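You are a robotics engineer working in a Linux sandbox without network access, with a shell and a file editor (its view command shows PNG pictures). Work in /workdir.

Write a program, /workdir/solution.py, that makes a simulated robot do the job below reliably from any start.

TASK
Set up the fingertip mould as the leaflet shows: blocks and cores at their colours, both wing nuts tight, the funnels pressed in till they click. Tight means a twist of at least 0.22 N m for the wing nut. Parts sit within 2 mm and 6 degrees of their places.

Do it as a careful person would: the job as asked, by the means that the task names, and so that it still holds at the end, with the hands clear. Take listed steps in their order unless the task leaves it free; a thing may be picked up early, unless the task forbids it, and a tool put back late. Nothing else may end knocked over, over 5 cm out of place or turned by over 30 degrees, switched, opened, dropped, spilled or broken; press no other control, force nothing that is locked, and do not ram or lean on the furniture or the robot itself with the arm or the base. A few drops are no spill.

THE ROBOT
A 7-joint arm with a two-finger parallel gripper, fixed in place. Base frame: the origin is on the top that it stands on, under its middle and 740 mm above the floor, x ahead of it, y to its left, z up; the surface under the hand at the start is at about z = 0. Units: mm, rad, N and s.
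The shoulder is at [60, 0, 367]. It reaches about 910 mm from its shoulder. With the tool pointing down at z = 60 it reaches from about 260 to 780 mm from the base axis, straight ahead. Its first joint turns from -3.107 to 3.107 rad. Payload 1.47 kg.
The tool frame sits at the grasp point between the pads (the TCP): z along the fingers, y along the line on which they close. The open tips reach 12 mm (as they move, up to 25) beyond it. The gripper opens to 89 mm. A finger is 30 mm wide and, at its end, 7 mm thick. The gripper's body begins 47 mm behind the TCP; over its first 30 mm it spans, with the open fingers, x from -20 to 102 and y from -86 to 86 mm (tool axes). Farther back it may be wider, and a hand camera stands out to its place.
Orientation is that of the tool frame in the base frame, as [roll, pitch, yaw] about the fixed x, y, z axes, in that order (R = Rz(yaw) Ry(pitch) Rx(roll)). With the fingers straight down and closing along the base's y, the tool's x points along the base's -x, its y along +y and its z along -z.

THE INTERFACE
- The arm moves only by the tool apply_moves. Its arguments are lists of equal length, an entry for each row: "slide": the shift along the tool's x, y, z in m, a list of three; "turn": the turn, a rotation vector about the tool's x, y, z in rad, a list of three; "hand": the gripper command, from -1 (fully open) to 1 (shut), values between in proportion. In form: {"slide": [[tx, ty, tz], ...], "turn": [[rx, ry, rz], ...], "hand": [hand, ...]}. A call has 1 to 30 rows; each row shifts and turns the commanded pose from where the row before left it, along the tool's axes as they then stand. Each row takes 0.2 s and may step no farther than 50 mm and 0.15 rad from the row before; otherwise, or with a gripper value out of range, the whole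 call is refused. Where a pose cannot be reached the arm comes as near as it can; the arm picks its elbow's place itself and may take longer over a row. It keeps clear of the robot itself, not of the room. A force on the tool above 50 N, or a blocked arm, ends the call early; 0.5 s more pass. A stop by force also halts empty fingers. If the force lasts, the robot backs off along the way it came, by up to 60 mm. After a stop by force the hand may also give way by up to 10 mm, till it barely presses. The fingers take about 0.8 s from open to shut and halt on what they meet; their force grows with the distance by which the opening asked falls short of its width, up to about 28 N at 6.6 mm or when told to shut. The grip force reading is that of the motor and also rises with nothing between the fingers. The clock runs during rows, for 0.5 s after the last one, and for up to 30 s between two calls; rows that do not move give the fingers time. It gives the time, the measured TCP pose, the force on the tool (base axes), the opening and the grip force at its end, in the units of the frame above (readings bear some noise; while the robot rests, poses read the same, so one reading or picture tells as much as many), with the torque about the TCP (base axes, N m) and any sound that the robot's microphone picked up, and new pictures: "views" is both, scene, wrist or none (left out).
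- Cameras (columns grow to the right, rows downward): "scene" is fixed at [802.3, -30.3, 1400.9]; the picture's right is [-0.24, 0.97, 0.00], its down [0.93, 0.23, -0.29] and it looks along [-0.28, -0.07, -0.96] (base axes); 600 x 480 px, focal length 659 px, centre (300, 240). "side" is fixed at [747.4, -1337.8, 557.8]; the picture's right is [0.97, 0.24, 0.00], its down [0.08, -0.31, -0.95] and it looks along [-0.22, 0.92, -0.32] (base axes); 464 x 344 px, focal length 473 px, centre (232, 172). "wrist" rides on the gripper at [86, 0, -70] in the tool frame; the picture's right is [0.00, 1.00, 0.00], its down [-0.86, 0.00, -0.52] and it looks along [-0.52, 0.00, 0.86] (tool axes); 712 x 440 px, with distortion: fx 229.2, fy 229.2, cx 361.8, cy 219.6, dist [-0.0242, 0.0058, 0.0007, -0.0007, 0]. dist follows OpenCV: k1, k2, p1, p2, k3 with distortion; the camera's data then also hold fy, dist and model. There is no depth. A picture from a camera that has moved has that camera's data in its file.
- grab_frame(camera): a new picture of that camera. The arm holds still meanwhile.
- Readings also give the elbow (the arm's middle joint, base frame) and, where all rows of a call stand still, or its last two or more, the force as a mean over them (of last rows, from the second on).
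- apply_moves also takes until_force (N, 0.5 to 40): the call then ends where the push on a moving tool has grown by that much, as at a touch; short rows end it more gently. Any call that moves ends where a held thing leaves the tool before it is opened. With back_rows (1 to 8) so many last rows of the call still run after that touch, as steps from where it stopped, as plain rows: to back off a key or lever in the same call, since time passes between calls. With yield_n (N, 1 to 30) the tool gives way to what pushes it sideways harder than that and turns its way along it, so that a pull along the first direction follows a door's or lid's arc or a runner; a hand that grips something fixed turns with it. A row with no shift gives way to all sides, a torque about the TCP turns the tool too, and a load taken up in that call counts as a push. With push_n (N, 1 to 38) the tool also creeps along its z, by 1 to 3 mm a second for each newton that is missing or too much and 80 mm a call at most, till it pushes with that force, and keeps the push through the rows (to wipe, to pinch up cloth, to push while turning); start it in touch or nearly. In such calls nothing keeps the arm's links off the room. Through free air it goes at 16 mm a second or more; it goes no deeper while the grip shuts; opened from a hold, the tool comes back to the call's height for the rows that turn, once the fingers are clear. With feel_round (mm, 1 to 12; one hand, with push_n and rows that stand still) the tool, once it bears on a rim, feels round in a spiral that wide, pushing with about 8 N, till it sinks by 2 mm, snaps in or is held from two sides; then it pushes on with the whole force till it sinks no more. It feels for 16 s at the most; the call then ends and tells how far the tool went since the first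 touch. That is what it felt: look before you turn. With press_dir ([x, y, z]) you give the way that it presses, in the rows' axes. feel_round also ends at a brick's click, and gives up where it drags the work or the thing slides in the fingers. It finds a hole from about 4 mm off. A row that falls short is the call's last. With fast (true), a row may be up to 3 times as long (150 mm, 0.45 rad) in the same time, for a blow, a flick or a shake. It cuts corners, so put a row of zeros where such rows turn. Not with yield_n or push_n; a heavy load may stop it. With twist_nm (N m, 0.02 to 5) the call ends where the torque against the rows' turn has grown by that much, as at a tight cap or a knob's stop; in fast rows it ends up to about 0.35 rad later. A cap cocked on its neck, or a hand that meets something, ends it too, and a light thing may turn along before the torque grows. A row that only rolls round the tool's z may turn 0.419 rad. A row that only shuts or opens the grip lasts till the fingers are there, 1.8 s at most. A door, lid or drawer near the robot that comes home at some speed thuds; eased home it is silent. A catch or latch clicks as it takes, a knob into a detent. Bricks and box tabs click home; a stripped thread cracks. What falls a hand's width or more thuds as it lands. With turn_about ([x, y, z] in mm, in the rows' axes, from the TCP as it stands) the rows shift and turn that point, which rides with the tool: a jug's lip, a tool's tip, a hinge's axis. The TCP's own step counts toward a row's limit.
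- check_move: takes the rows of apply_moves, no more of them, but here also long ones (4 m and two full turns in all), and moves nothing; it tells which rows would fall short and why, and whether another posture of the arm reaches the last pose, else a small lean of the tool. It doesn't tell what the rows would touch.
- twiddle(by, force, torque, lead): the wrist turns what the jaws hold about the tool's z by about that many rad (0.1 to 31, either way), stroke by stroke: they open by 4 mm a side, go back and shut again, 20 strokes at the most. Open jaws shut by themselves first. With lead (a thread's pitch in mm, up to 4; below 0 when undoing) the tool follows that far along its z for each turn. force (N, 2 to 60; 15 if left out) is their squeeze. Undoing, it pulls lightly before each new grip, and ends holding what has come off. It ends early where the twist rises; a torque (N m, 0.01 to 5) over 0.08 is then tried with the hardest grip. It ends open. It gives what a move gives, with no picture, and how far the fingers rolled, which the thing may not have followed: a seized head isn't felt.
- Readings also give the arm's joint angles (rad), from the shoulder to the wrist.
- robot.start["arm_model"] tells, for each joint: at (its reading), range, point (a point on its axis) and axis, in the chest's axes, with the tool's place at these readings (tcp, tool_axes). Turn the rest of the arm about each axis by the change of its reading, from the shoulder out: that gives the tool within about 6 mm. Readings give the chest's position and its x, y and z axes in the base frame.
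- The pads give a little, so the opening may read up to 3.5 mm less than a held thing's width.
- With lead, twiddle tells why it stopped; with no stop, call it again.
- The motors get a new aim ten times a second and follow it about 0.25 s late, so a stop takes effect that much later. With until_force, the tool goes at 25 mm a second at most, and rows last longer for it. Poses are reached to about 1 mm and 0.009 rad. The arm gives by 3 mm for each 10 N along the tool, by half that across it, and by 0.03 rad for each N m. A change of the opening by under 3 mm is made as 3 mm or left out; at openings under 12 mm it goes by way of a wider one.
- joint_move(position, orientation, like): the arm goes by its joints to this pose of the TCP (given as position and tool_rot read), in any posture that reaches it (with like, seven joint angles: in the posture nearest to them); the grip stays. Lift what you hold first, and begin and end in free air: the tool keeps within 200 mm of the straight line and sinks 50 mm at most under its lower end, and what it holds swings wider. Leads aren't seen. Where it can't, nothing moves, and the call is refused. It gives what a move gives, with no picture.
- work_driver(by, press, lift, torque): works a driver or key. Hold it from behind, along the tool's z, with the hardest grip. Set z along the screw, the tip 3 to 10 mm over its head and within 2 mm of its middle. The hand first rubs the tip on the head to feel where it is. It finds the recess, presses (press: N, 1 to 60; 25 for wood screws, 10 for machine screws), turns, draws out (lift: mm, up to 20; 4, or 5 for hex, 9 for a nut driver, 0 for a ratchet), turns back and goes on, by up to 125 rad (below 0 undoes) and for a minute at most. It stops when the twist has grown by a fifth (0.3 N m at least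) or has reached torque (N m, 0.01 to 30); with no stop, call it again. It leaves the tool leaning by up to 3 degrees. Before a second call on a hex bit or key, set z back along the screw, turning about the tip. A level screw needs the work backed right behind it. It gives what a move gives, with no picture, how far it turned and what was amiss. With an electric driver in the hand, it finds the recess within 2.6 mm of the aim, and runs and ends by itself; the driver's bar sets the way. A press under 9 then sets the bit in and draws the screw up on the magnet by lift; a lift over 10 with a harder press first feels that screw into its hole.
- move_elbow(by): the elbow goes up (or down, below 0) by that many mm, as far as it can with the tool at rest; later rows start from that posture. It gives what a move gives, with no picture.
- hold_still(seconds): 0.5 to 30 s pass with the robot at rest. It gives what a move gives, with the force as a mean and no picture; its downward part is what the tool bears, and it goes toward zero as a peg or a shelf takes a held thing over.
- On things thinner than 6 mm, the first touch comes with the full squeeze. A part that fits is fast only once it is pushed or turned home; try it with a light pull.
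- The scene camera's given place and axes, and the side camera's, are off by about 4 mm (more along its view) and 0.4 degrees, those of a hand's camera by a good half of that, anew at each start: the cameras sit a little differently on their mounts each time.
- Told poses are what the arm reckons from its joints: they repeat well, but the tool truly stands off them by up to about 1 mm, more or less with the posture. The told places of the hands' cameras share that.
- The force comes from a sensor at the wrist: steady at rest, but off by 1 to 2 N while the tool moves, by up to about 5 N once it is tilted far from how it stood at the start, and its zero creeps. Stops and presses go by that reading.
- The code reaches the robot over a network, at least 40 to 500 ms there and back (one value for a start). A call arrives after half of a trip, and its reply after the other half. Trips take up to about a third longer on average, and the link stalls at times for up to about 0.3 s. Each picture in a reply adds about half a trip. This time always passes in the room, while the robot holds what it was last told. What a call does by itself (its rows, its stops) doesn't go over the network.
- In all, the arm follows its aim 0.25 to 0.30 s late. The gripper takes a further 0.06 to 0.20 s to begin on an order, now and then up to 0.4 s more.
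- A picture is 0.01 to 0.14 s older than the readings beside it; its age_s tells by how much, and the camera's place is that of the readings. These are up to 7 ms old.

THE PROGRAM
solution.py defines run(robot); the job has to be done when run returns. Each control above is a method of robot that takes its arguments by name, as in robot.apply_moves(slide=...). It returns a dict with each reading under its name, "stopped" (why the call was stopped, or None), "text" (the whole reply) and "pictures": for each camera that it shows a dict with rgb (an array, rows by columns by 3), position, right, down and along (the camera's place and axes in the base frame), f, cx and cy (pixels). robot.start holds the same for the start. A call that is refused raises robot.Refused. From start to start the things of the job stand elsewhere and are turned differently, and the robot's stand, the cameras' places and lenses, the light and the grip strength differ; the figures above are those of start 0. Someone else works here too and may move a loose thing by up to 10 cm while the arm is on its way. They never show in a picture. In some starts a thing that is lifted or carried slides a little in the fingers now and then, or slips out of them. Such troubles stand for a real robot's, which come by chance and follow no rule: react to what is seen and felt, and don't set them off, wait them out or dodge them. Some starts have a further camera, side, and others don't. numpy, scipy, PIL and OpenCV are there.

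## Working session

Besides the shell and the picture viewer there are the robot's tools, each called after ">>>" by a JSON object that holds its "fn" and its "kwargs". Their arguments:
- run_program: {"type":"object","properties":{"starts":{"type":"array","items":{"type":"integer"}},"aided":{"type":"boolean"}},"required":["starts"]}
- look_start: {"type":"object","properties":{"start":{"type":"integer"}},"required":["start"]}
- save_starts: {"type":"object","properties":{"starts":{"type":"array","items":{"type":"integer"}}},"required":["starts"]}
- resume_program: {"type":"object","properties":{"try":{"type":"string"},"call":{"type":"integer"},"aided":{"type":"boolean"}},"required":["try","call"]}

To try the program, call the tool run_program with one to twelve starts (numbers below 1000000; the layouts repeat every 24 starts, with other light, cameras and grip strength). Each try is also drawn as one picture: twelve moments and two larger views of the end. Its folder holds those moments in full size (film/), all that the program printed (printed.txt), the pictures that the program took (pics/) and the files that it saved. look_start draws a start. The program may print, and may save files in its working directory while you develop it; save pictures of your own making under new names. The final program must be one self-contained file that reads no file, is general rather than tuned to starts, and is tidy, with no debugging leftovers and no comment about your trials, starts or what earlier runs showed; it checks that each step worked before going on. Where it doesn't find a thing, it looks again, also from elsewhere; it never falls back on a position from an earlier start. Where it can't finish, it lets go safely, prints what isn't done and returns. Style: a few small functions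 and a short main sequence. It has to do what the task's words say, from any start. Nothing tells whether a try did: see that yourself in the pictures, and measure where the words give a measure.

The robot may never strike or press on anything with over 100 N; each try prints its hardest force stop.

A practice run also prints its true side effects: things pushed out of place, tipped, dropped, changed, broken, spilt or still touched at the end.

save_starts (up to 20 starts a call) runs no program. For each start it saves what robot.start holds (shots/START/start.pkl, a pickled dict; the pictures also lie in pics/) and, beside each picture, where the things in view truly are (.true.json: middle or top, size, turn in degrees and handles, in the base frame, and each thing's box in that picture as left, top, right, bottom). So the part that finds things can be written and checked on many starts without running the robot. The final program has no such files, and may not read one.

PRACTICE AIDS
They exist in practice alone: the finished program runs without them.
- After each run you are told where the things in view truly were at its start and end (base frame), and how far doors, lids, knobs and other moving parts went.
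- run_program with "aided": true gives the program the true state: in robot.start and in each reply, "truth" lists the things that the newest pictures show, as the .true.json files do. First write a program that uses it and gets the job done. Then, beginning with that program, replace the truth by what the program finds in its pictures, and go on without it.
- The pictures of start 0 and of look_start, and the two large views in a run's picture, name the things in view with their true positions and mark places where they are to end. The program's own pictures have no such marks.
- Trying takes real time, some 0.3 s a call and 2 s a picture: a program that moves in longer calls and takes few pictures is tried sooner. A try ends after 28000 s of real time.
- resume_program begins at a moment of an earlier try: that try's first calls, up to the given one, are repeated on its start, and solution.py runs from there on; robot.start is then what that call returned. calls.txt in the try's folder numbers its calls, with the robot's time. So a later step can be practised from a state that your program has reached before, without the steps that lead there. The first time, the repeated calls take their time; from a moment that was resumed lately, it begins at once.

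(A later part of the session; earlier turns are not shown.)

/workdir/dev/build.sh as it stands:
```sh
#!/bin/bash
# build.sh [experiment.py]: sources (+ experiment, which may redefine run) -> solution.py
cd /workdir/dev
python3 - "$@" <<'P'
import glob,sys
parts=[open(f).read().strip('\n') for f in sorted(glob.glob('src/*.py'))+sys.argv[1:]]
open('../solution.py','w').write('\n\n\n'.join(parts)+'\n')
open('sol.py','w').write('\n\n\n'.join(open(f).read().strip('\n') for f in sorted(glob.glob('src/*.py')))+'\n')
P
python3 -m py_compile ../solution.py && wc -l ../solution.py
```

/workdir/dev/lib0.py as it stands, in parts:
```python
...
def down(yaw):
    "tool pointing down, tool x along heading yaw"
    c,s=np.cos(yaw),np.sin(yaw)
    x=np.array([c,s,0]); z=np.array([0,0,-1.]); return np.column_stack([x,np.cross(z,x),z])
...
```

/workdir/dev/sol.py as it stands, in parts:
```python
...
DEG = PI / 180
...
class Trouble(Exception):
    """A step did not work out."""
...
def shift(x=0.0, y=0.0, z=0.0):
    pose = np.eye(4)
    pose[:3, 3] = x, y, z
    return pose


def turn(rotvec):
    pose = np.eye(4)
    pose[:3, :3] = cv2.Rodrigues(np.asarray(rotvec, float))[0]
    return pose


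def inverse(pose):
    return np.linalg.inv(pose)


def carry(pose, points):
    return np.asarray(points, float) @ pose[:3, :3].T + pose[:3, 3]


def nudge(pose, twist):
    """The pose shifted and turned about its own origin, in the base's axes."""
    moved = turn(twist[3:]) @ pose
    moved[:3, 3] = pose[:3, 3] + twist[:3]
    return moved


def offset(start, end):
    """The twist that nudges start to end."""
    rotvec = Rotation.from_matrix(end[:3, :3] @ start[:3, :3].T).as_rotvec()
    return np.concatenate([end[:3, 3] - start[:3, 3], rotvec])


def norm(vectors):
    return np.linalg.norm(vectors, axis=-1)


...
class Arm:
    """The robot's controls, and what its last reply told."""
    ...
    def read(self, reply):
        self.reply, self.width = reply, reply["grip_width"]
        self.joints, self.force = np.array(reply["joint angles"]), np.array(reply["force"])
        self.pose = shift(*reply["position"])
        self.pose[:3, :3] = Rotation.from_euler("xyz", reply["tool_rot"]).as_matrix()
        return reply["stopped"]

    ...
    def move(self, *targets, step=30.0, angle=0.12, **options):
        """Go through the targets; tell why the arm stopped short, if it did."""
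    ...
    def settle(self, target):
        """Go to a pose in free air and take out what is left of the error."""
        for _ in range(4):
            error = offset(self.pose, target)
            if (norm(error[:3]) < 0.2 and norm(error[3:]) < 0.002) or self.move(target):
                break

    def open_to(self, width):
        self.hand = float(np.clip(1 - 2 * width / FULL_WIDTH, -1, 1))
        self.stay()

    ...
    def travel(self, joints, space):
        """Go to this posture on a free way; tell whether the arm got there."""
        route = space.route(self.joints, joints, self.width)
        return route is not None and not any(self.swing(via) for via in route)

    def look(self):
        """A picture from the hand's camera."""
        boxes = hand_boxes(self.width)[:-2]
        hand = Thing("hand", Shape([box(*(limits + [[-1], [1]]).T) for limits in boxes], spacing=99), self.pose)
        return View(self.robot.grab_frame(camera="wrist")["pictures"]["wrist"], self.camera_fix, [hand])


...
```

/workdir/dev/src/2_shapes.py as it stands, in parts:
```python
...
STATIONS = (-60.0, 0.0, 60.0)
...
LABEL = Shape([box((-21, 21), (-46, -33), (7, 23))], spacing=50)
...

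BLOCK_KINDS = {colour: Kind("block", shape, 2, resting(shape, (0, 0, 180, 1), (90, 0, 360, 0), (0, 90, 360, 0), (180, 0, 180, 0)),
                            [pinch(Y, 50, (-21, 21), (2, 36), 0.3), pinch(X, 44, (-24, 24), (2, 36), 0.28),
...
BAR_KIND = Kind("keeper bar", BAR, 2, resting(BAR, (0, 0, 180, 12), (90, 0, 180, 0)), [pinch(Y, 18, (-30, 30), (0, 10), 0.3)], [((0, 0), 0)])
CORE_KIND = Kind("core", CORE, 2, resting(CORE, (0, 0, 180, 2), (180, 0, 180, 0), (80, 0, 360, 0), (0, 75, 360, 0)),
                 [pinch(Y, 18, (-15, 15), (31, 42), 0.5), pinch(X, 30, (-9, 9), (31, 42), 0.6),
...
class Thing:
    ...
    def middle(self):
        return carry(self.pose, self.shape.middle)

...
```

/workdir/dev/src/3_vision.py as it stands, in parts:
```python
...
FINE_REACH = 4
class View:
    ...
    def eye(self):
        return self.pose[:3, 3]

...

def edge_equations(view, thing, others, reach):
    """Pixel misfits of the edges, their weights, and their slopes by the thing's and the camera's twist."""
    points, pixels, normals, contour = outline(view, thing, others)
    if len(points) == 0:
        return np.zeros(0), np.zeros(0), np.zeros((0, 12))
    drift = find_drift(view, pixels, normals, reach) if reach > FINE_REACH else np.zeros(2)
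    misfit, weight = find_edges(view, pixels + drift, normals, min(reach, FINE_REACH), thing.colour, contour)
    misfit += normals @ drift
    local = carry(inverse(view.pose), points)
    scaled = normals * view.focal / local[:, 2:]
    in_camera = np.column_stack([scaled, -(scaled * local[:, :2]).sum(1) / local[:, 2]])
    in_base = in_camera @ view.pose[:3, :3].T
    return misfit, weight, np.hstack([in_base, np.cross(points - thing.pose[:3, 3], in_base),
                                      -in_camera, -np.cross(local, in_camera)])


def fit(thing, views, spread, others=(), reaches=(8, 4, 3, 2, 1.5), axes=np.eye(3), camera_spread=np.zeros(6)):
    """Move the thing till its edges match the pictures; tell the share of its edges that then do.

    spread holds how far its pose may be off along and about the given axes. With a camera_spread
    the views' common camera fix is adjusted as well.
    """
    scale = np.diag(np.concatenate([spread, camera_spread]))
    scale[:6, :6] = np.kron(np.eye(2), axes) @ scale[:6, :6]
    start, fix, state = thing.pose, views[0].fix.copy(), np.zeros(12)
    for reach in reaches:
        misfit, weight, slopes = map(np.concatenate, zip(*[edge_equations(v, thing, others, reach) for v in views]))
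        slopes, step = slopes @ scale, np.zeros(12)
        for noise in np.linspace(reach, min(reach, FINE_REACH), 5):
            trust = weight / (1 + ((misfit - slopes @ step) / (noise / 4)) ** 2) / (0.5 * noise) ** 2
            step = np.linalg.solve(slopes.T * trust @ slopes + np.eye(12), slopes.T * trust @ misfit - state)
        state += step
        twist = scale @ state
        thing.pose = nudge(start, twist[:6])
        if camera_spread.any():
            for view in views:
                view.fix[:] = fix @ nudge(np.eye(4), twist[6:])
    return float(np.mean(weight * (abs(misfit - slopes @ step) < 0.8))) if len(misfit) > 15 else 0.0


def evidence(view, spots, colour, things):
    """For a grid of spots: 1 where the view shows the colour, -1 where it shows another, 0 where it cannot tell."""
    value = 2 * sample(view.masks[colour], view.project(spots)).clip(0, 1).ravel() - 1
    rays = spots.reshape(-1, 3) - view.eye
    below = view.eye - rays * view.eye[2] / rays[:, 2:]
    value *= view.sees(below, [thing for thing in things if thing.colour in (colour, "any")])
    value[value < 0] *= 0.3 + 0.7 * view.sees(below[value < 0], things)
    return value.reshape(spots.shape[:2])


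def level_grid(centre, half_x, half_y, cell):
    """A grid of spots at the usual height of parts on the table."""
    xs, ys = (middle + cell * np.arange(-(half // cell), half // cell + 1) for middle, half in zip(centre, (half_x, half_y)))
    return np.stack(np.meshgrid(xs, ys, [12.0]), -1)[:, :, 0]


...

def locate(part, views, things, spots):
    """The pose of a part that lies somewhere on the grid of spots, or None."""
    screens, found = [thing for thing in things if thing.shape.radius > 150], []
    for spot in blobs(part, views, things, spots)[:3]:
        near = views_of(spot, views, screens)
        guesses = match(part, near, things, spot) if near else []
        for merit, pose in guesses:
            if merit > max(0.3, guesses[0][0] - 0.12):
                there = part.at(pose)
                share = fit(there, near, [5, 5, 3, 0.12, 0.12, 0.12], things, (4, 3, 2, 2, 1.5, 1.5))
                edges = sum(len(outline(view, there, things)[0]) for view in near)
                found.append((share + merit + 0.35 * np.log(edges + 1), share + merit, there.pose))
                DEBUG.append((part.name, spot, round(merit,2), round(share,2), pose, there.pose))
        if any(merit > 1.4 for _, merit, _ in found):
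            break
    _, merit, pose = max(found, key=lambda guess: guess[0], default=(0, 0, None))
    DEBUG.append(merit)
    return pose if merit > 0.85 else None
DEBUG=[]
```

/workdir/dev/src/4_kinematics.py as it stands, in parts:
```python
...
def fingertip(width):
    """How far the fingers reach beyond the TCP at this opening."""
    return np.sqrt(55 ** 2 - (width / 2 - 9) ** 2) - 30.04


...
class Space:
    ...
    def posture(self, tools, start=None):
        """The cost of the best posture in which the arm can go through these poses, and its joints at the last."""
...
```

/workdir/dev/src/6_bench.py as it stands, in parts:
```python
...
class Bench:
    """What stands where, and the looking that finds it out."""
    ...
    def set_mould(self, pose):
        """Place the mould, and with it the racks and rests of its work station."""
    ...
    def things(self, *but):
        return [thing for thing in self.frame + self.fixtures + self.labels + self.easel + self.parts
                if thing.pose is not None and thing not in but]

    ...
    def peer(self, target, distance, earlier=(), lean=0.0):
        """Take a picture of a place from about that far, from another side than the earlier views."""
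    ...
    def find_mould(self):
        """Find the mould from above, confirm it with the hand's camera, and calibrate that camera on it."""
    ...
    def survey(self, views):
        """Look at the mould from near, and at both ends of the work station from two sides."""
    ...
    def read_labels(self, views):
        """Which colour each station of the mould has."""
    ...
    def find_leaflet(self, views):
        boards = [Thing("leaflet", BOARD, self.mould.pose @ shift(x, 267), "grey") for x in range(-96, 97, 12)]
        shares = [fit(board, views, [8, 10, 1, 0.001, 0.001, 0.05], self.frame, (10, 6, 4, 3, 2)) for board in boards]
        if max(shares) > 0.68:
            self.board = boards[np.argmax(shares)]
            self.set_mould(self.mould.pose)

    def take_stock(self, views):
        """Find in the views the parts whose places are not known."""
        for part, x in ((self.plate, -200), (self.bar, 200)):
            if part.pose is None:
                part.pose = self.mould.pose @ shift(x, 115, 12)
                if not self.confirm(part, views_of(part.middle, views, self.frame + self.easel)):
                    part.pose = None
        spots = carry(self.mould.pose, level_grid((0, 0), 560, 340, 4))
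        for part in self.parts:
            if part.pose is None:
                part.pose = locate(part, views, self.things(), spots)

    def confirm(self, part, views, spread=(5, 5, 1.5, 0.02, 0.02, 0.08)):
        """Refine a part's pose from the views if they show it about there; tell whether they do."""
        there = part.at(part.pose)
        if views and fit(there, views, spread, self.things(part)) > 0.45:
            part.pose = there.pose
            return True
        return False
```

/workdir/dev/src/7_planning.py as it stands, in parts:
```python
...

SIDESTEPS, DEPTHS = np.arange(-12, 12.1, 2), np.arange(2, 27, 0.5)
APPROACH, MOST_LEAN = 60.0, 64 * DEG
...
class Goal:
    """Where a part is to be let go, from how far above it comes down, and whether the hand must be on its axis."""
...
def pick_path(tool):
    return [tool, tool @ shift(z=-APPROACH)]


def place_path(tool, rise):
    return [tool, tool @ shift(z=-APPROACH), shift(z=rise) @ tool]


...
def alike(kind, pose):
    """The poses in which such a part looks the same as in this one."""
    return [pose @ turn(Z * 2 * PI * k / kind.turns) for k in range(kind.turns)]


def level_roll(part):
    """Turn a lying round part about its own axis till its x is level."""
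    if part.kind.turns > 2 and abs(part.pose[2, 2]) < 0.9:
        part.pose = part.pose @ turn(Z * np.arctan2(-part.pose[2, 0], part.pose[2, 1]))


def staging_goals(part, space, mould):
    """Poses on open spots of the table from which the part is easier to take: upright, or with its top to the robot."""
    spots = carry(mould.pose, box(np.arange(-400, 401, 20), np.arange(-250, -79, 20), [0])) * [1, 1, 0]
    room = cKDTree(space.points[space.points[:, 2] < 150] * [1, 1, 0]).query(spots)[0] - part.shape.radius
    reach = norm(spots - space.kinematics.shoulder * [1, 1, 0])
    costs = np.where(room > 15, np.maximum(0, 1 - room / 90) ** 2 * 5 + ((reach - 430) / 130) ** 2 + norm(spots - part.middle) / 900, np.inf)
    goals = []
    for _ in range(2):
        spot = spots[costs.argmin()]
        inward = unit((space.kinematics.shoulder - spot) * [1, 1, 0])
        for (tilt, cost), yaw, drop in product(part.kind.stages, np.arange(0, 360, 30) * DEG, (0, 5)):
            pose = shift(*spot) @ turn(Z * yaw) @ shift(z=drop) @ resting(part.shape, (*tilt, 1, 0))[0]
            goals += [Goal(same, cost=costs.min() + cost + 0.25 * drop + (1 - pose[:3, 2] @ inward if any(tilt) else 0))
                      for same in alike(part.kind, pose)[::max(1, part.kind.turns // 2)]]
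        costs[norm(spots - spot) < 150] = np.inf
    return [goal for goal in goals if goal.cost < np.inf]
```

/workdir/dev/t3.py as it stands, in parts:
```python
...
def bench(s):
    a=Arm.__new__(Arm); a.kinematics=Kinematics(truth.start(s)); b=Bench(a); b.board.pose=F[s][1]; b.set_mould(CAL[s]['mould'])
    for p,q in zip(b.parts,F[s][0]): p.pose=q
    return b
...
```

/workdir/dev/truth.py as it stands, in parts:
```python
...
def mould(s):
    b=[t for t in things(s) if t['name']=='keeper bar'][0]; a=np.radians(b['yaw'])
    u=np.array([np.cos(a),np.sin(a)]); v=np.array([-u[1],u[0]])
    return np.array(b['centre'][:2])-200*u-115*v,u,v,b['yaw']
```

```bash
cd /workdir/dev; python3 - <<'E'
s=open('src/7_planning.py').read()
s=s.replace("np.arange(2, 27, 0.5)","np.arange(-12, 27, 0.5)")
open('src/7_planning.py','w').write(s)

s=open('src/3_vision.py').read()
s=s.replace("def edge_equations(view, thing, others, reach):","def edge_equations(view, thing, others, reach, frame):")
s=s.replace('''    in_base = in_camera @ view.pose[:3, :3].T
    return misfit, weight, np.hstack([in_base, np.cross(points - thing.pose[:3, 3], in_base),
''','''    in_frame = in_camera @ view.pose[:3, :3].T @ frame[:3, :3]
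    return misfit, weight, np.hstack([in_frame, np.cross(carry(inverse(frame), points), in_frame),
''')
a=s.index('def fit('); b=s.index('def evidence')
s=s[:a]+'''def fit(thing, views, spread, others=(), reaches=(8, 4, 3, 2, 1.5), frame=None, camera_spread=np.zeros(6)):
    """Move the thing till its edges match the pictures; tell the share of its edges that then do.

    spread holds how far its pose may be off along and about the axes of the frame (the base's axes
    through its middle, if none is given). With a camera_spread the views' common camera fix is adjusted too.
    """
    frame, scale = shift(*thing.middle) if frame is None else frame, np.concatenate([spread, camera_spread])
    start, fix, state, moved = inverse(frame) @ thing.pose, views[0].fix.copy(), np.zeros(12), frame
    for reach in reaches:
        misfit, weight, slopes = map(np.concatenate, zip(*[edge_equations(v, thing, others, reach, moved) for v in views]))
        slopes, step = slopes * scale, np.zeros(12)
        for noise in np.linspace(reach, min(reach, FINE_REACH), 5):
            trust = weight / (1 + ((misfit - slopes @ step) / (noise / 4)) ** 2) / (0.5 * noise) ** 2
            step = np.linalg.solve(slopes.T * trust @ slopes + np.eye(12), slopes.T * trust @ misfit - state)
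        state += step
        moved = frame @ nudge(np.eye(4), (scale * state)[:6])
        thing.pose = moved @ start
        if camera_spread.any():
            views[0].fix[:] = fix @ nudge(np.eye(4), (scale * state)[6:])
    return float(np.mean(weight * (abs(misfit - slopes @ step) < 0.8))) if len(misfit) > 15 else 0.0


'''+s[b:]
s=s.replace('''def locate(part, views, things, spots):''','''def lay_flat(part):
    """If the part lies very nearly as it does at rest on a level support, take it to lie just so."""
    level_roll(part)
    for rest in part.kind.rests:
        up, height = part.pose[:3, :3] @ rest[2, :3], carry(rest, part.shape.middle)[2]
        if up[2] > np.cos(3 * DEG) and abs(height - part.middle[2]) < 1.8:
            part.pose = shift(*part.middle[:2], height) @ turn(np.cross(up, Z)) @ shift(*-part.middle) @ part.pose
            return


def level_roll(part):
    """Turn a lying round part about its own axis till its x is level."""
    if part.kind.turns > 2 and abs(part.pose[2, 2]) < 0.9:
        part.pose = part.pose @ turn(Z * np.arctan2(-part.pose[2, 0], part.pose[2, 1]))


def locate(part, views, things, spots):''')
s=s.replace("                edges = sum(","                lay_flat(there)\n                edges = sum(")
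s=s.replace("                DEBUG.append((part.name, spot, round(merit,2), round(share,2), pose, there.pose))\n","")
open('src/3_vision.py','w').write(s)
s=open('src/7_planning.py').read()
a=s.index('def level_roll'); b=s.index('def staging_goals')
open('src/7_planning.py','w').write(s[:a]+s[b:])
s=open('src/2_shapes.py').read()
s=s.replace("(0, 0, 180, 2), (180","(0, 0, 180, 0.3), (0, 0, 180, 4.3), (180").replace("(0, 0, 180, 1), (90","(0, 0, 180, 1.3), (90")
open('src/2_shapes.py','w').write(s)
s=open('src/6_bench.py').read()
s=s.replace('''                    part.pose = None
        spots''','''                    part.pose = None
                else:
                    lay_flat(part)
        spots''')
s+='''
    def find_again(self, part):
        """Look for a part around the place where it was last known, and then all over the table."""
        places = [] if part.pose is None else [part.middle * [1, 1, 0]]
        part.pose, views = None, []
        for place in places:
            views += [self.peer(place, 300)]
            views += [self.peer(place, 300, views)]
            part.pose = locate(part, views, self.things(), level_grid(place, 220, 220, 4))
        for x, y in ((0, -120), (-300, -120), (-300, 90), (0, 90), (300, 90), (300, -120)):
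            if part.pose is None:
                views += [self.peer(carry(self.mould.pose, [x, y, 0]), 320, lean=20 * DEG)]
                views += [self.peer(carry(self.mould.pose, [x, y, 0]), 320, views[-1:])]
                part.pose = locate(part, views, self.things(), carry(self.mould.pose, level_grid((0, 0), 640, 420, 4)))
        if part.pose is None:
            raise Trouble(f"the {part.name} was not found")
'''
open('src/6_bench.py','w').write(s)
E
cat > src/8_skills.py <<'E'
# ------------------------------------------------------------------------------------ skills

def distance(part, pose, other):
    """How far the part's corners lie apart in two poses, at most."""
    return norm(carry(pose, part.shape.corners) - carry(other, part.shape.corners)).max()


class Hand:
    """Picking parts up and putting them down."""

    def __init__(self, arm, bench):
        self.arm, self.bench = arm, bench
        self.part = self.held = self.plan = None

    def reach(self, path, but=None):
        """Bring the tool to the last pose of a path, in a posture that suits all of it."""
        space = self.bench.space(but, load=self.part and self.part.at(self.held))
        _, joints = space.posture(path, self.arm.joints)
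        if joints is None:
            raise Trouble("a place is out of reach")
        gap = offset(self.arm.pose, path[-1])
        if norm(gap[:3]) > 20 or norm(gap[3:]) > 0.25:
            if not self.arm.travel(joints, space):
                raise Trouble("there is no free way for the arm")
        self.arm.settle(path[-1])

    def approach(self, part, make_plan):
        """Plan a grasp and bring the open fingers before the part, till a look from there confirms its pose."""
        for _ in range(5):
            self.plan = make_plan()
            self.arm.open_to(self.plan.opening)
            self.reach(pick_path(part.pose @ self.plan.grasp))
            before = part.pose
            if not self.bench.confirm(part, [self.arm.look()], (4, 4, 0.6, 0.015, 0.015, 0.08)):
                self.bench.find_again(part)
            elif distance(part, before, part.pose) < 2.0:
                lay_flat(part)
                return
            lay_flat(part)
        raise Trouble(f"the {part.name} could not be approached")

    def pick(self, part):
        arm, tool = self.arm, part.pose @ self.plan.grasp
        arm.settle(tool @ shift(z=-35))
        if arm.move(tool, step=8, until_force=6) and norm(offset(arm.pose, tool)[:3]) > 2.5:
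            arm.move(tool @ shift(z=-APPROACH))
            raise Trouble(f"the fingers met something beside the {part.name}")
        arm.settle(tool)
        arm.open_to(0)
        if not -4.5 < arm.width - self.plan.width < 2:
            self.let_go()
            raise Trouble(f"the fingers missed the {part.name}")
        self.part, self.held = part, inverse(self.plan.grasp)
        arm.move(shift(z=28) @ arm.pose, step=10)
        arm.move(arm.pose @ shift(z=-25))

    def check_hold(self):
        """Look at how the part sits in the fingers, and return that view."""
        arm, part = self.arm, self.part
        if not -4.5 < arm.width - self.plan.width < 2:
            self.part = None
            raise Trouble(f"the {part.name} slipped out")
        view, frame = arm.look(), arm.pose @ shift(z=fingertip(arm.width) - 8)
        still, slid = part.at(arm.pose @ self.held), part.at(arm.pose @ self.held)
        shares = [fit(still, [view], [0.6, 0.3, 0.4, 0.005, 0.02, 0.005], frame=frame, reaches=(3, 2, 1.5)),
                  fit(slid, [view], [4, 0.3, 4, 0.01, 0.15, 0.01], frame=frame, reaches=(14, 6, 4, 3, 2, 1.5))]
        part.pose = slid.pose if shares[1] > shares[0] + 0.08 else still.pose
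        self.held = inverse(arm.pose) @ part.pose
        return view

    def let_go(self):
        arm = self.arm
        if self.part:
            self.part.pose, self.part = arm.pose @ self.held, None
        arm.open_to(self.plan.release)
        arm.move(arm.pose @ shift(z=-APPROACH), step=15)

    def hover(self, support=None):
        """Bring the part above its goal and line it up by sight; return the tool's pose for the goal."""
        goal, part = self.plan.goal, self.part
        self.check_hold()
        self.reach(place_path(goal.pose @ inverse(self.held), goal.rise), part)
        view, pose = self.check_hold(), goal.pose
        if support:
            seen = support.at(support.pose)
            if fit(seen, [view], [1, 1, 0.4, 0.001, 0.001, 0.002], self.bench.things(support), (4, 3, 2, 1.5)) > 0.4:
                pose = seen.pose @ inverse(support.pose) @ pose
        return pose @ inverse(self.held)

    def lower(self, tool, start, force=6.0):
        """Come straight down from that far above a pose till something is felt; tell how far above it that is."""
        self.arm.settle(shift(z=start) @ tool)
        self.arm.move(shift(z=-2.5) @ tool, step=4, until_force=force)
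        return self.arm.pose[2, 3] - tool[2, 3]
E
cat > trace.py <<'E'
import pickle as _pk, time as _time
_LOG=open('calls.log','w')
def note(*a): print('  #',*a,file=_LOG,flush=True)
class Trace:
    "dev only: logs every call"
    def __init__(s, robot):
        s.r=robot; s.start=robot.start; s.Refused=robot.Refused; s.n=0; s.pk=open('replies.pkl','wb'); _pk.dump(('start',{},robot.start),s.pk)
    def __getattr__(s,name):
        f=getattr(s.r,name)
        def call(**kw):
            s.n+=1; short={k:v for k,v in kw.items() if k not in('slide','turn','hand','position','orientation','like','camera')}
            if 'slide' in kw:
                short.update(n=len(kw['slide']),d=(np.sum(kw['slide'],0)*1000).round(1).tolist(),h=round(kw['hand'][-1],2))
                t=np.sum(kw['turn'],0).round(3)
                if abs(t).max()>.004: short['t']=t.tolist()
            short=' '.join(f'{k}={np.round(v,2).tolist()}' for k,v in short.items()).replace(', ',',')
            try: r=f(**kw)
            except Exception as e:
                print(s.n,name,short,'REFUSED',e,file=_LOG,flush=True); raise
            skip=('clock','position','tool_rot','force:','wrist_torque','grip_width','grasp_force','joint angles','elbow','chest','joints allow','taken')
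            extra=[l for l in r['text'].split('\n') if not l.startswith(skip)]
            print(s.n,name[:5],short,'->',*[str(r[k]).replace(' ','') for k in('position','force','wrist_torque','grip_width') if k in r],extra if extra else '',file=_LOG,flush=True)
            _pk.dump((name,kw,r),s.pk); s.pk.flush(); Trace.last=s
            return r
        return call
np.set_printoptions(precision=2,suppress=True,linewidth=170)
_fit=fit; _FITS=open('fits.pkl','wb'); _QUIET=[0]
def fit(thing,views,spread,others=(),reaches=(8,4,3,2,1.5),frame=None,**kw):
    p0=thing.pose; m0=thing.middle; q=_fit(thing,views,spread,others,reaches,frame,**kw)
    if not _QUIET[0] and thing.name!='leaflet':
        R=np.eye(3) if frame is None else frame[:3,:3]
        note('fit',thing.name,round(q,2),(thing.middle-m0)@R,offset(p0,thing.pose)[3:]@R/DEG)
        _pk.dump((Trace.last.n,thing.name,p0,thing.pose,q),_FITS); _FITS.flush()
    return q
_locate=locate
def locate(part,*a):
    _QUIET[0]=1; r=_locate(part,*a); _QUIET[0]=0
    note('locate',part.name,None if r is None else (part.at(r).middle,round(np.degrees(np.arccos(np.clip(r[2,2],-1,1)))))); return r
_plan=plan_transfer
def plan_transfer(part,goals,*a,**k):
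    t=_time.time(); p=_plan(part,goals,*a,**k); ang=lambda t: round(np.degrees(np.arccos(min(1,-t[2,2])))*(1 if t[2,0]>0 else -1))
    note('plan',part.name,len(goals),p and f'cost {p.cost:.1f} w{p.width} open{p.opening} rel{p.release} lean {ang(part.pose@p.grasp)},{ang(p.goal.pose@p.grasp)} tcp{p.grasp[:3,3]}',f'{_time.time()-t:.1f}s'); return p
def dump(b,name='state.pkl'):
    _pk.dump(dict(mould=b.mould.pose,board=b.board.pose,fix=b.arm.camera_fix,parts=[(p.pose,p.placed) for p in b.parts],labels=[l.colour for l in b.labels],call=Trace.last.n,hand=b.arm.hand),open(name,'wb'))
def load(b,path):
    c=_pk.load(open(path,'rb')); b.board.pose=c['board']; b.set_mould(c['mould']); b.arm.camera_fix[:]=c['fix']; b.arm.hand=c['hand']
    b.labels=[Thing('label',LABEL,b.mould.pose@shift(x),k) for x,k in zip(STATIONS,c['labels'])]
    for p,(q,pl) in zip(b.parts,c['parts']): p.pose,p.placed=q,pl
E
cat > e4.py <<'E'
def run(robot):
    t=_time.time(); robot=Trace(robot); a=Arm(robot); b=Bench(a); h=Hand(a,b)
    V=b.survey(b.find_mould()); b.read_labels(V); b.find_leaflet(V); b.take_stock(V); dump(b,'s0.pkl')
    jobs=[(p,b.mould,shift(x,0,8),36,20) for p,x in zip(b.blocks,STATIONS)]+[(b.plate,b.mould,shift(0,0,44),62,48)]+[(p,b.plate,shift(x,-7,-23),48,35) for p,x in zip(b.cores,STATIONS)]
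    jobs+=[(b.bar,b.mould,shift(0,-7,63),44,29)]
    for k,(p,sup,at,rise,start) in enumerate(jobs):
        note('=====',p.name)
        goals=[Goal(g,rise) for g in alike(p.kind,sup.pose@at)]
        h.approach(p,lambda: plan_transfer(p,goals,b.space(p)))
        h.pick(p); tool=h.hover(sup); left=h.lower(tool,start); note('left',left)
        h.let_go(); b.confirm(p,[a.look()],(1.5,1.5,.5,.005,.005,.02)); p.placed=True
        print(p.name,round(left,2),(inverse(b.mould.pose)@p.pose)[:3,3],Trace.last.n,round(_time.time()-t)); dump(b,f's{k+1}.pkl')
        if left>2: break
E
./build.sh trace.py e4.py
```

```text
1273 ../solution.py
```

>>> {"fn": "run_program", "kwargs": {"starts": [12], "aided": true}}

```text
start 12: the program crashed; ended at 135 s after 80 calls; force stops 0; side effects: ft block yellow is still touched; picture: runs/013_start12/film.png
truly, at the start (base frame, mm): cavity block middle [216.0, 366.0, 18.0], turned -90.0 degrees; finger core middle [198.0, 159.0, 21.0], turned 150.0 degrees; cavity block middle [187.0, 459.0, 18.0], turned -92.0 degrees; finger core middle [487.0, 421.0, 21.0], turned 130.0 degrees; cavity block middle [146.0, 234.0, 18.0], turned -163.0 degrees; finger core middle [245.0, 267.0, 21.0], turned -131.0 degrees; core plate middle [425.0, 280.0, 16.0], turned -90.0 degrees; keeper bar middle [425.0, -120.0, 17.0], turned -90.0 degrees; wing nut middle [201.0, -176.0, 9.0], turned 76.0 degrees; wing nut middle [229.0, -264.0, 9.0], turned 20.0 degrees; pouring funnel middle [363.0, -184.0, 11.0], turned -23.0 degrees; pouring funnel middle [248.0, -131.0, 11.0], turned -166.0 degrees; pouring funnel middle [504.0, -217.0, 11.0], turned -44.0 degrees; leaflet middle [578.0, 109.0, 133.0], turned -88.0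 degrees
truly, at the end (base frame, mm): cavity block middle [310.0, 140.0, 26.0], turned 90.0 degrees; finger core middle [198.0, 159.0, 21.0], turned 150.0 degrees; cavity block middle [428.0, 412.0, 158.0], turned -85.0 degrees; finger core middle [487.0, 421.0, 21.0], turned 130.0 degrees; cavity block middle [146.0, 234.0, 18.0], turned -163.0 degrees; finger core middle [245.0, 267.0, 21.0], turned -131.0 degrees; core plate middle [425.0, 280.0, 16.0], turned -90.0 degrees; keeper bar middle [425.0, -120.0, 17.0], turned -90.0 degrees; wing nut middle [201.0, -176.0, 9.0], turned 76.0 degrees; wing nut middle [229.0, -264.0, 9.0], turned 20.0 degrees; pouring funnel middle [363.0, -184.0, 11.0], turned -23.0 degrees; pouring funnel middle [248.0, -131.0, 11.0], turned -166.0 degrees; pouring funnel middle [504.0, -217.0, 11.0], turned -44.0 degrees; leaflet middle [578.0, 109.0, 133.0], turned -88.0 degrees
red block -0.2 [-60.34  -0.28   7.57] 57 92
Traceback (most recent call last):
  File "solution.py", line 1270, in run
    h.pick(p); tool=h.hover(sup); left=h.lower(tool,start); note('left',left)
                    ~~~~~~~^^^^^
  File "solution.py", line 1196, in hover
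    self.reach(place_path(goal.pose @ inverse(self.held), goal.rise), part)
    ~~~~~~~~~~^^^^^^^^^^^^^^^^^^^^^^^^^^^^^^^^^^^^^^^^^^^^^^^^^^^^^^^^^^^^^
  File "solution.py", line 1138, in reach
    raise Trouble("there is no free way for the arm")
<run_path>.Trouble: there is no free way for the arm
```

```bash
cd /workdir
sed -n '22,200p' runs/013_start12/calls.log | cut -c1-210
```

```text
19 grab_  -> 
20 joint  -> [266.5,-218.5,259.8] [-0.1,-0.1,-0.2] [0.03,0.0,0.0] 88.8 
21 grab_  -> 
  # fit mould 0.88 [ 0.08 -0.07 -0.01] [-0.04  0.03 -0.07]
  # fit mould 0.89 [ 0.02 -0.01  0.01] [ 0.03  0.04 -0.01]
  # fit core plate 0.81 [ 0.15 -0.36 -0.16] [-0.32 -0.41 -0.2 ]
  # fit keeper bar 0.82 [-0.07  0.12 -0.06] [-0.25 -0.47 -0.09]
  # locate red block (array([215.34, 365.66,  18.65]), 0)
  # locate yellow block (array([186.71, 458.33,  18.65]), 0)
  # locate blue block (array([144.93, 233.23,  18.65]), 0)
  # locate red core (array([196.74, 157.85,  21.15]), 0)
  # locate yellow core (array([487.48, 420.68,  21.15]), 0)
  # locate blue core (array([244.6 , 266.78,  21.15]), 0)
  # locate wing nut (array([ 199.39, -176.68,    8.3 ]), 90)
  # locate wing nut (array([ 227.66, -264.75,    8.3 ]), 90)
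  # locate funnel (array([ 503.14, -217.08,   11.38]), 81)
  # locate funnel (array([ 246.45, -131.58,   11.38]), 81)
  # locate funnel (array([ 361.41, -184.5 ,   11.38]), 81)
  # ===== red block
  # plan red block 2 cost 1.6 w50 open66.0 rel60.0 lean 0,0 tcp[ 0.    0.   40.08] 4.4s
22 apply n=1 d=[0,0,0] h=-0.48 -> [265.3,-218.5,259.8] [-0.3,-0.1,-0.1] [0.04,-0.04,0.0] 66.0 ['mean force: [-0.17, 0.02, -0.29]']
23 joint  -> [414.4,64.1,193.0] [-0.2,-0.3,-0.3] [0.05,-0.03,0.0] 66.0 
24 joint  -> [215.4,365.6,99.9] [0.0,0.1,-0.2] [-0.01,-0.01,-0.01] 66.0 
25 apply n=1 d=[0.1,-0.1,-0.2] h=-0.48 -> [215.1,365.6,100.7] [-0.1,0.1,-0.7] [0.0,-0.01,0.0] 66.0 
26 apply n=1 d=[0.1,0.2,0.6] h=-0.48 t=[-0.0,-0.0,-0.0] -> [215.7,366.1,99.5] [-0.2,0.2,-0.6] [-0.02,-0.02,0.01] 66.0 
27 apply n=1 d=[-0.4,-0.4,-0.6] h=-0.48 -> [214.7,365.1,100.2] [-0.3,0.3,-0.7] [-0.03,-0.02,-0.01] 66.0 
28 apply n=1 d=[0.6,0.6,0.1] h=-0.48 t=[0.01,-0.0,0.0] -> [215.5,366.1,99.9] [-0.2,0.0,-0.4] [0.01,-0.02,0.01] 66.0 
29 grab_  -> 
  # fit red block 0.99 [-0.67 -0.59 -0.18] [-0.1  -0.    0.11]
30 apply n=1 d=[-1.2,-0.8,24.8] h=-0.48 t=[-0.0,-0.01,0.0] -> [214.8,364.7,75.6] [-0.2,-0.2,-0.7] [0.02,-0.02,0.01] 66.0 
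31 apply n=1 d=[0.4,-0.1,0.5] h=-0.48 t=[-0.0,0.0,0.0] -> [215.3,365.1,75.4] [0.0,-0.2,-0.4] [0.04,0.01,0.0] 66.0 
32 apply n=1 d=[-0.0,-0.6,0.3] h=-0.48 t=[0.0,0.0,-0.01] -> [213.8,365.0,74.1] [-0.2,-0.1,-0.3] [0.02,-0.02,0.0] 66.0 
33 apply n=1 d=[0.1,0.9,-1.0] h=-0.48 t=[-0.01,0.0,0.0] -> [214.6,365.4,75.8] [0.0,0.0,-0.5] [0.01,0.02,0.0] 66.0 
34 apply until_force=6 n=5 d=[-0.3,-0.0,35.7] h=-0.48 -> [214.6,365.1,39.9] [-0.1,0.0,-0.3] [0.0,0.01,0.0] 66.0 
35 apply n=1 d=[-0.0,0.1,-0.2] h=-0.48 -> [214.6,364.9,40.0] [-0.2,0.0,-0.2] [0.0,-0.02,-0.01] 66.0 
36 apply n=1 d=[0.2,0.1,-0.1] h=-0.48 -> [215.4,365.4,40.1] [-0.1,0.1,-0.3] [0.0,-0.01,-0.01] 66.0 
37 apply n=1 d=[-0.3,-0.7,0.0] h=-0.48 t=[-0.01,-0.0,-0.01] -> [214.7,364.8,40.0] [-0.1,-0.2,-0.5] [0.04,0.0,0.01] 66.0 
38 apply n=1 d=[0.3,-0.0,-0.1] h=-0.48 -> [214.6,364.8,40.0] [0.0,0.0,-0.3] [0.02,0.02,0.01] 66.0 
39 apply n=1 d=[0,0,0] h=1.0 -> [215.0,365.2,41.1] [-0.2,-0.5,2.1] [0.08,-0.09,-0.01] 49.9 ['mean force: [-0.2, -0.18, 1.68]']
40 apply n=3 d=[0.0,0.1,-28.0] h=1.0 -> [215.0,365.5,68.7] [-0.1,0.2,-1.2] [-0.03,0.0,-0.01] 49.9 
41 apply n=1 d=[-0.0,0.0,-25.0] h=1.0 -> [214.7,365.2,93.7] [0.1,-0.2,-1.1] [0.06,0.02,-0.01] 49.9 
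42 grab_  -> 
  # fit red block 0.86 [ 0.18 -1.08  0.98] [ 0.13 -0.08 -0.05]
  # fit red block 0.86 [ 0.07 -1.11  1.09] [ 0.23 -0.09  0.  ]
43 joint  -> [461.0,93.1,252.3] [-0.2,0.0,-0.8] [0.01,-0.01,-0.01] 49.9 
44 joint  -> [308.3,139.6,85.5] [0.0,-0.2,-1.1] [0.04,0.0,0.0] 49.9 
45 apply n=1 d=[-0.1,0.5,0.3] h=1.0 t=[-0.0,-0.0,0.0] -> [307.1,139.6,85.2] [0.0,0.1,-1.3] [0.0,0.01,0.0] 49.9 
46 apply n=1 d=[-0.1,-0.7,0.0] h=1.0 -> [308.0,140.3,84.9] [0.1,-0.2,-1.2] [0.04,0.01,0.0] 49.9 
47 apply n=1 d=[0.6,0.2,-0.3] h=1.0 -> [307.4,138.8,84.5] [-0.1,0.0,-1.2] [0.0,0.0,0.0] 49.9 
48 apply n=1 d=[-0.9,-0.4,-0.7] h=1.0 t=[-0.0,-0.0,-0.01] -> [307.6,140.2,85.8] [0.2,-0.3,-1.4] [0.06,0.02,-0.01] 49.9 
49 grab_  -> 
  # fit red block 0.81 [ 0.05  1.31 -0.32] [ 0.27 -0.05 -0.02]
  # fit red block 0.82 [ 0.16  1.24 -0.43] [ 0.6  -0.04  0.27]
  # fit mould 0.96 [0.06 0.47 0.45] [-0.02 -0.01  0.02]
50 apply n=1 d=[-0.0,-1.7,16.5] h=1.0 -> [309.8,139.6,69.1] [-0.3,-0.1,-1.6] [0.0,-0.04,0.0] 49.9 
51 apply n=1 d=[-0.7,0.6,-0.2] h=1.0 t=[-0.01,-0.0,0.0] -> [309.7,140.9,69.1] [-0.1,0.1,-1.0] [0.0,-0.02,-0.01] 49.9 
52 apply n=1 d=[0.6,0.5,-0.2] h=1.0 -> [308.7,140.3,69.7] [0.0,0.0,-1.2] [0.01,0.0,-0.01] 49.9 
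53 apply n=1 d=[0.0,-0.5,0.4] h=1.0 -> [308.8,140.5,69.5] [-0.1,-0.2,-1.3] [0.04,-0.01,0.0] 49.9 
54 apply until_force=6.0 n=6 d=[0.0,-0.5,22.7] h=1.0 t=[-0.0,-0.01,-0.01] -> [309.8,140.7,49.1] [-2.4,-1.1,5.9] [0.07,-0.1,0.02] 49.9 ["stopped in row 6: the force on the tool changed by as much as was asked; t
  # left -0.19791275429748367
55 apply n=1 d=[0,0,0] h=-0.35 -> [309.1,140.2,49.1] [0.0,0.1,-0.5] [0.0,0.0,0.0] 60.0 ['mean force: [-0.13, 0.05, -0.29]']
56 apply n=4 d=[-0.0,0.0,-60.0] h=-0.35 -> [309.8,140.5,109.1] [0.1,0.0,-0.4] [0.02,0.03,-0.01] 60.0 
57 grab_  -> 
  # fit red block 0.96 [-0.8  -0.69 -0.66] [-0.06 -0.   -0.03]
  # ===== yellow block
  # plan yellow block 2 cost 1.9 w50 open66.0 rel60.0 lean 0,0 tcp[ 0.    0.   40.08] 4.0s
58 apply n=1 d=[0,0,0] h=-0.48 -> [309.8,140.5,109.1] [0.0,-0.1,-0.3] [0.03,0.01,-0.01] 66.0 ['mean force: [0.15, -0.04, -0.41]']
59 joint  -> [133.1,368.7,99.4] [-0.5,0.0,-1.3] [-0.04,-0.06,0.0] 66.0 
60 joint  -> [186.4,458.2,100.2] [-0.1,0.0,-0.5] [0.02,-0.01,0.0] 66.0 
61 apply n=1 d=[0.1,0.3,0.1] h=-0.48 t=[-0.01,0.0,0.0] -> [187.1,458.6,100.1] [-0.1,0.1,-0.7] [0.0,0.0,0.0] 66.0 
62 apply n=1 d=[-0.3,-0.4,0.0] h=-0.48 t=[0.0,-0.0,-0.0] -> [186.4,458.0,100.1] [0.1,0.2,-0.7] [-0.01,0.02,0.0] 66.0 
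63 apply n=1 d=[0.3,0.3,0.0] h=-0.48 t=[0.01,0.0,-0.0] -> [186.4,458.1,100.2] [0.1,0.1,-0.4] [0.0,0.01,0.0] 66.0 
64 apply n=1 d=[0.2,0.3,0.1] h=-0.48 t=[-0.01,0.0,0.0] -> [187.3,458.7,100.3] [-0.1,0.0,-0.5] [0.02,0.0,-0.01] 66.0 
65 grab_  -> 
  # fit yellow block 0.98 [-0.71 -0.29  0.37] [-0.13 -0.03 -0.13]
66 apply n=1 d=[-0.6,-1.1,25.2] h=-0.48 t=[-0.01,0.0,0.0] -> [185.9,458.3,75.4] [0.0,0.0,-0.5] [0.01,0.01,0.0] 66.0 
67 apply n=1 d=[-0.2,0.1,0.3] h=-0.48 t=[0.01,-0.0,0.0] -> [185.7,458.4,74.3] [0.0,0.0,-0.4] [0.01,0.0,0.0] 66.0 
68 apply n=1 d=[-0.3,0.3,-0.8] h=-0.48 t=[0.01,-0.0,0.0] -> [186.7,457.3,75.5] [-0.1,-0.1,-0.4] [0.01,-0.01,0.0] 66.0 
69 apply n=1 d=[0.7,-0.7,0.4] h=-0.48 t=[-0.01,0.0,0.0] -> [185.4,458.1,75.3] [-0.2,-0.2,-0.4] [0.04,-0.02,-0.01] 66.0 
70 apply until_force=6 n=5 d=[-0.0,0.7,35.2] h=-0.48 t=[-0.01,0.0,0.0] -> [186.6,458.6,39.9] [0.0,0.1,-0.4] [-0.01,0.0,0.0] 66.0 
71 apply n=1 d=[-0.6,-0.6,-0.2] h=-0.48 t=[-0.0,-0.0,-0.01] -> [186.2,457.4,40.0] [-0.4,-0.5,-0.2] [0.05,-0.04,-0.01] 66.0 
72 apply n=1 d=[0.6,-0.2,-0.1] h=-0.48 t=[0.01,0.0,0.0] -> [185.3,458.2,40.4] [0.0,0.0,-0.4] [0.01,0.01,-0.01] 66.0 
73 apply n=1 d=[-0.1,0.7,0.3] h=-0.48 -> [186.8,458.0,39.2] [-0.2,0.1,-0.5] [-0.02,-0.01,0.0] 66.0 
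74 apply n=1 d=[0.0,-0.8,-0.9] h=-0.48 -> [185.6,457.6,39.9] [0.1,-0.1,-1.1] [-0.01,0.01,0.0] 66.0 
75 apply n=1 d=[0,0,0] h=1.0 -> [185.5,458.2,41.0] [-0.2,-0.1,-0.1] [-0.03,-0.02,-0.01] 49.9 ['mean force: [-0.19, 0.1, -0.35]']
76 apply n=3 d=[-0.1,0.0,-28.0] h=1.0 -> [185.8,458.2,68.6] [-0.1,0.2,-1.2] [-0.03,0.0,-0.01] 49.9 
77 apply n=1 d=[-0.0,0.0,-25.0] h=1.0 -> [185.1,457.6,93.3] [-0.2,0.2,-1.0] [-0.03,-0.03,-0.01] 49.9 
78 grab_  -> 
  # fit yellow block 0.87 [ 0.15 -0.55  0.42] [ 0.02  0.12 -0.04]
  # fit yellow block 0.86 [ 0.11 -0.53  0.47] [ 0.    0.12 -0.07]
79 joint  -> [417.8,403.5,177.1] [-0.3,-0.2,0.1] [-0.02,0.0,-0.01] 49.9 
80 joint_move  REFUSED it found no way there; nothing moved
```

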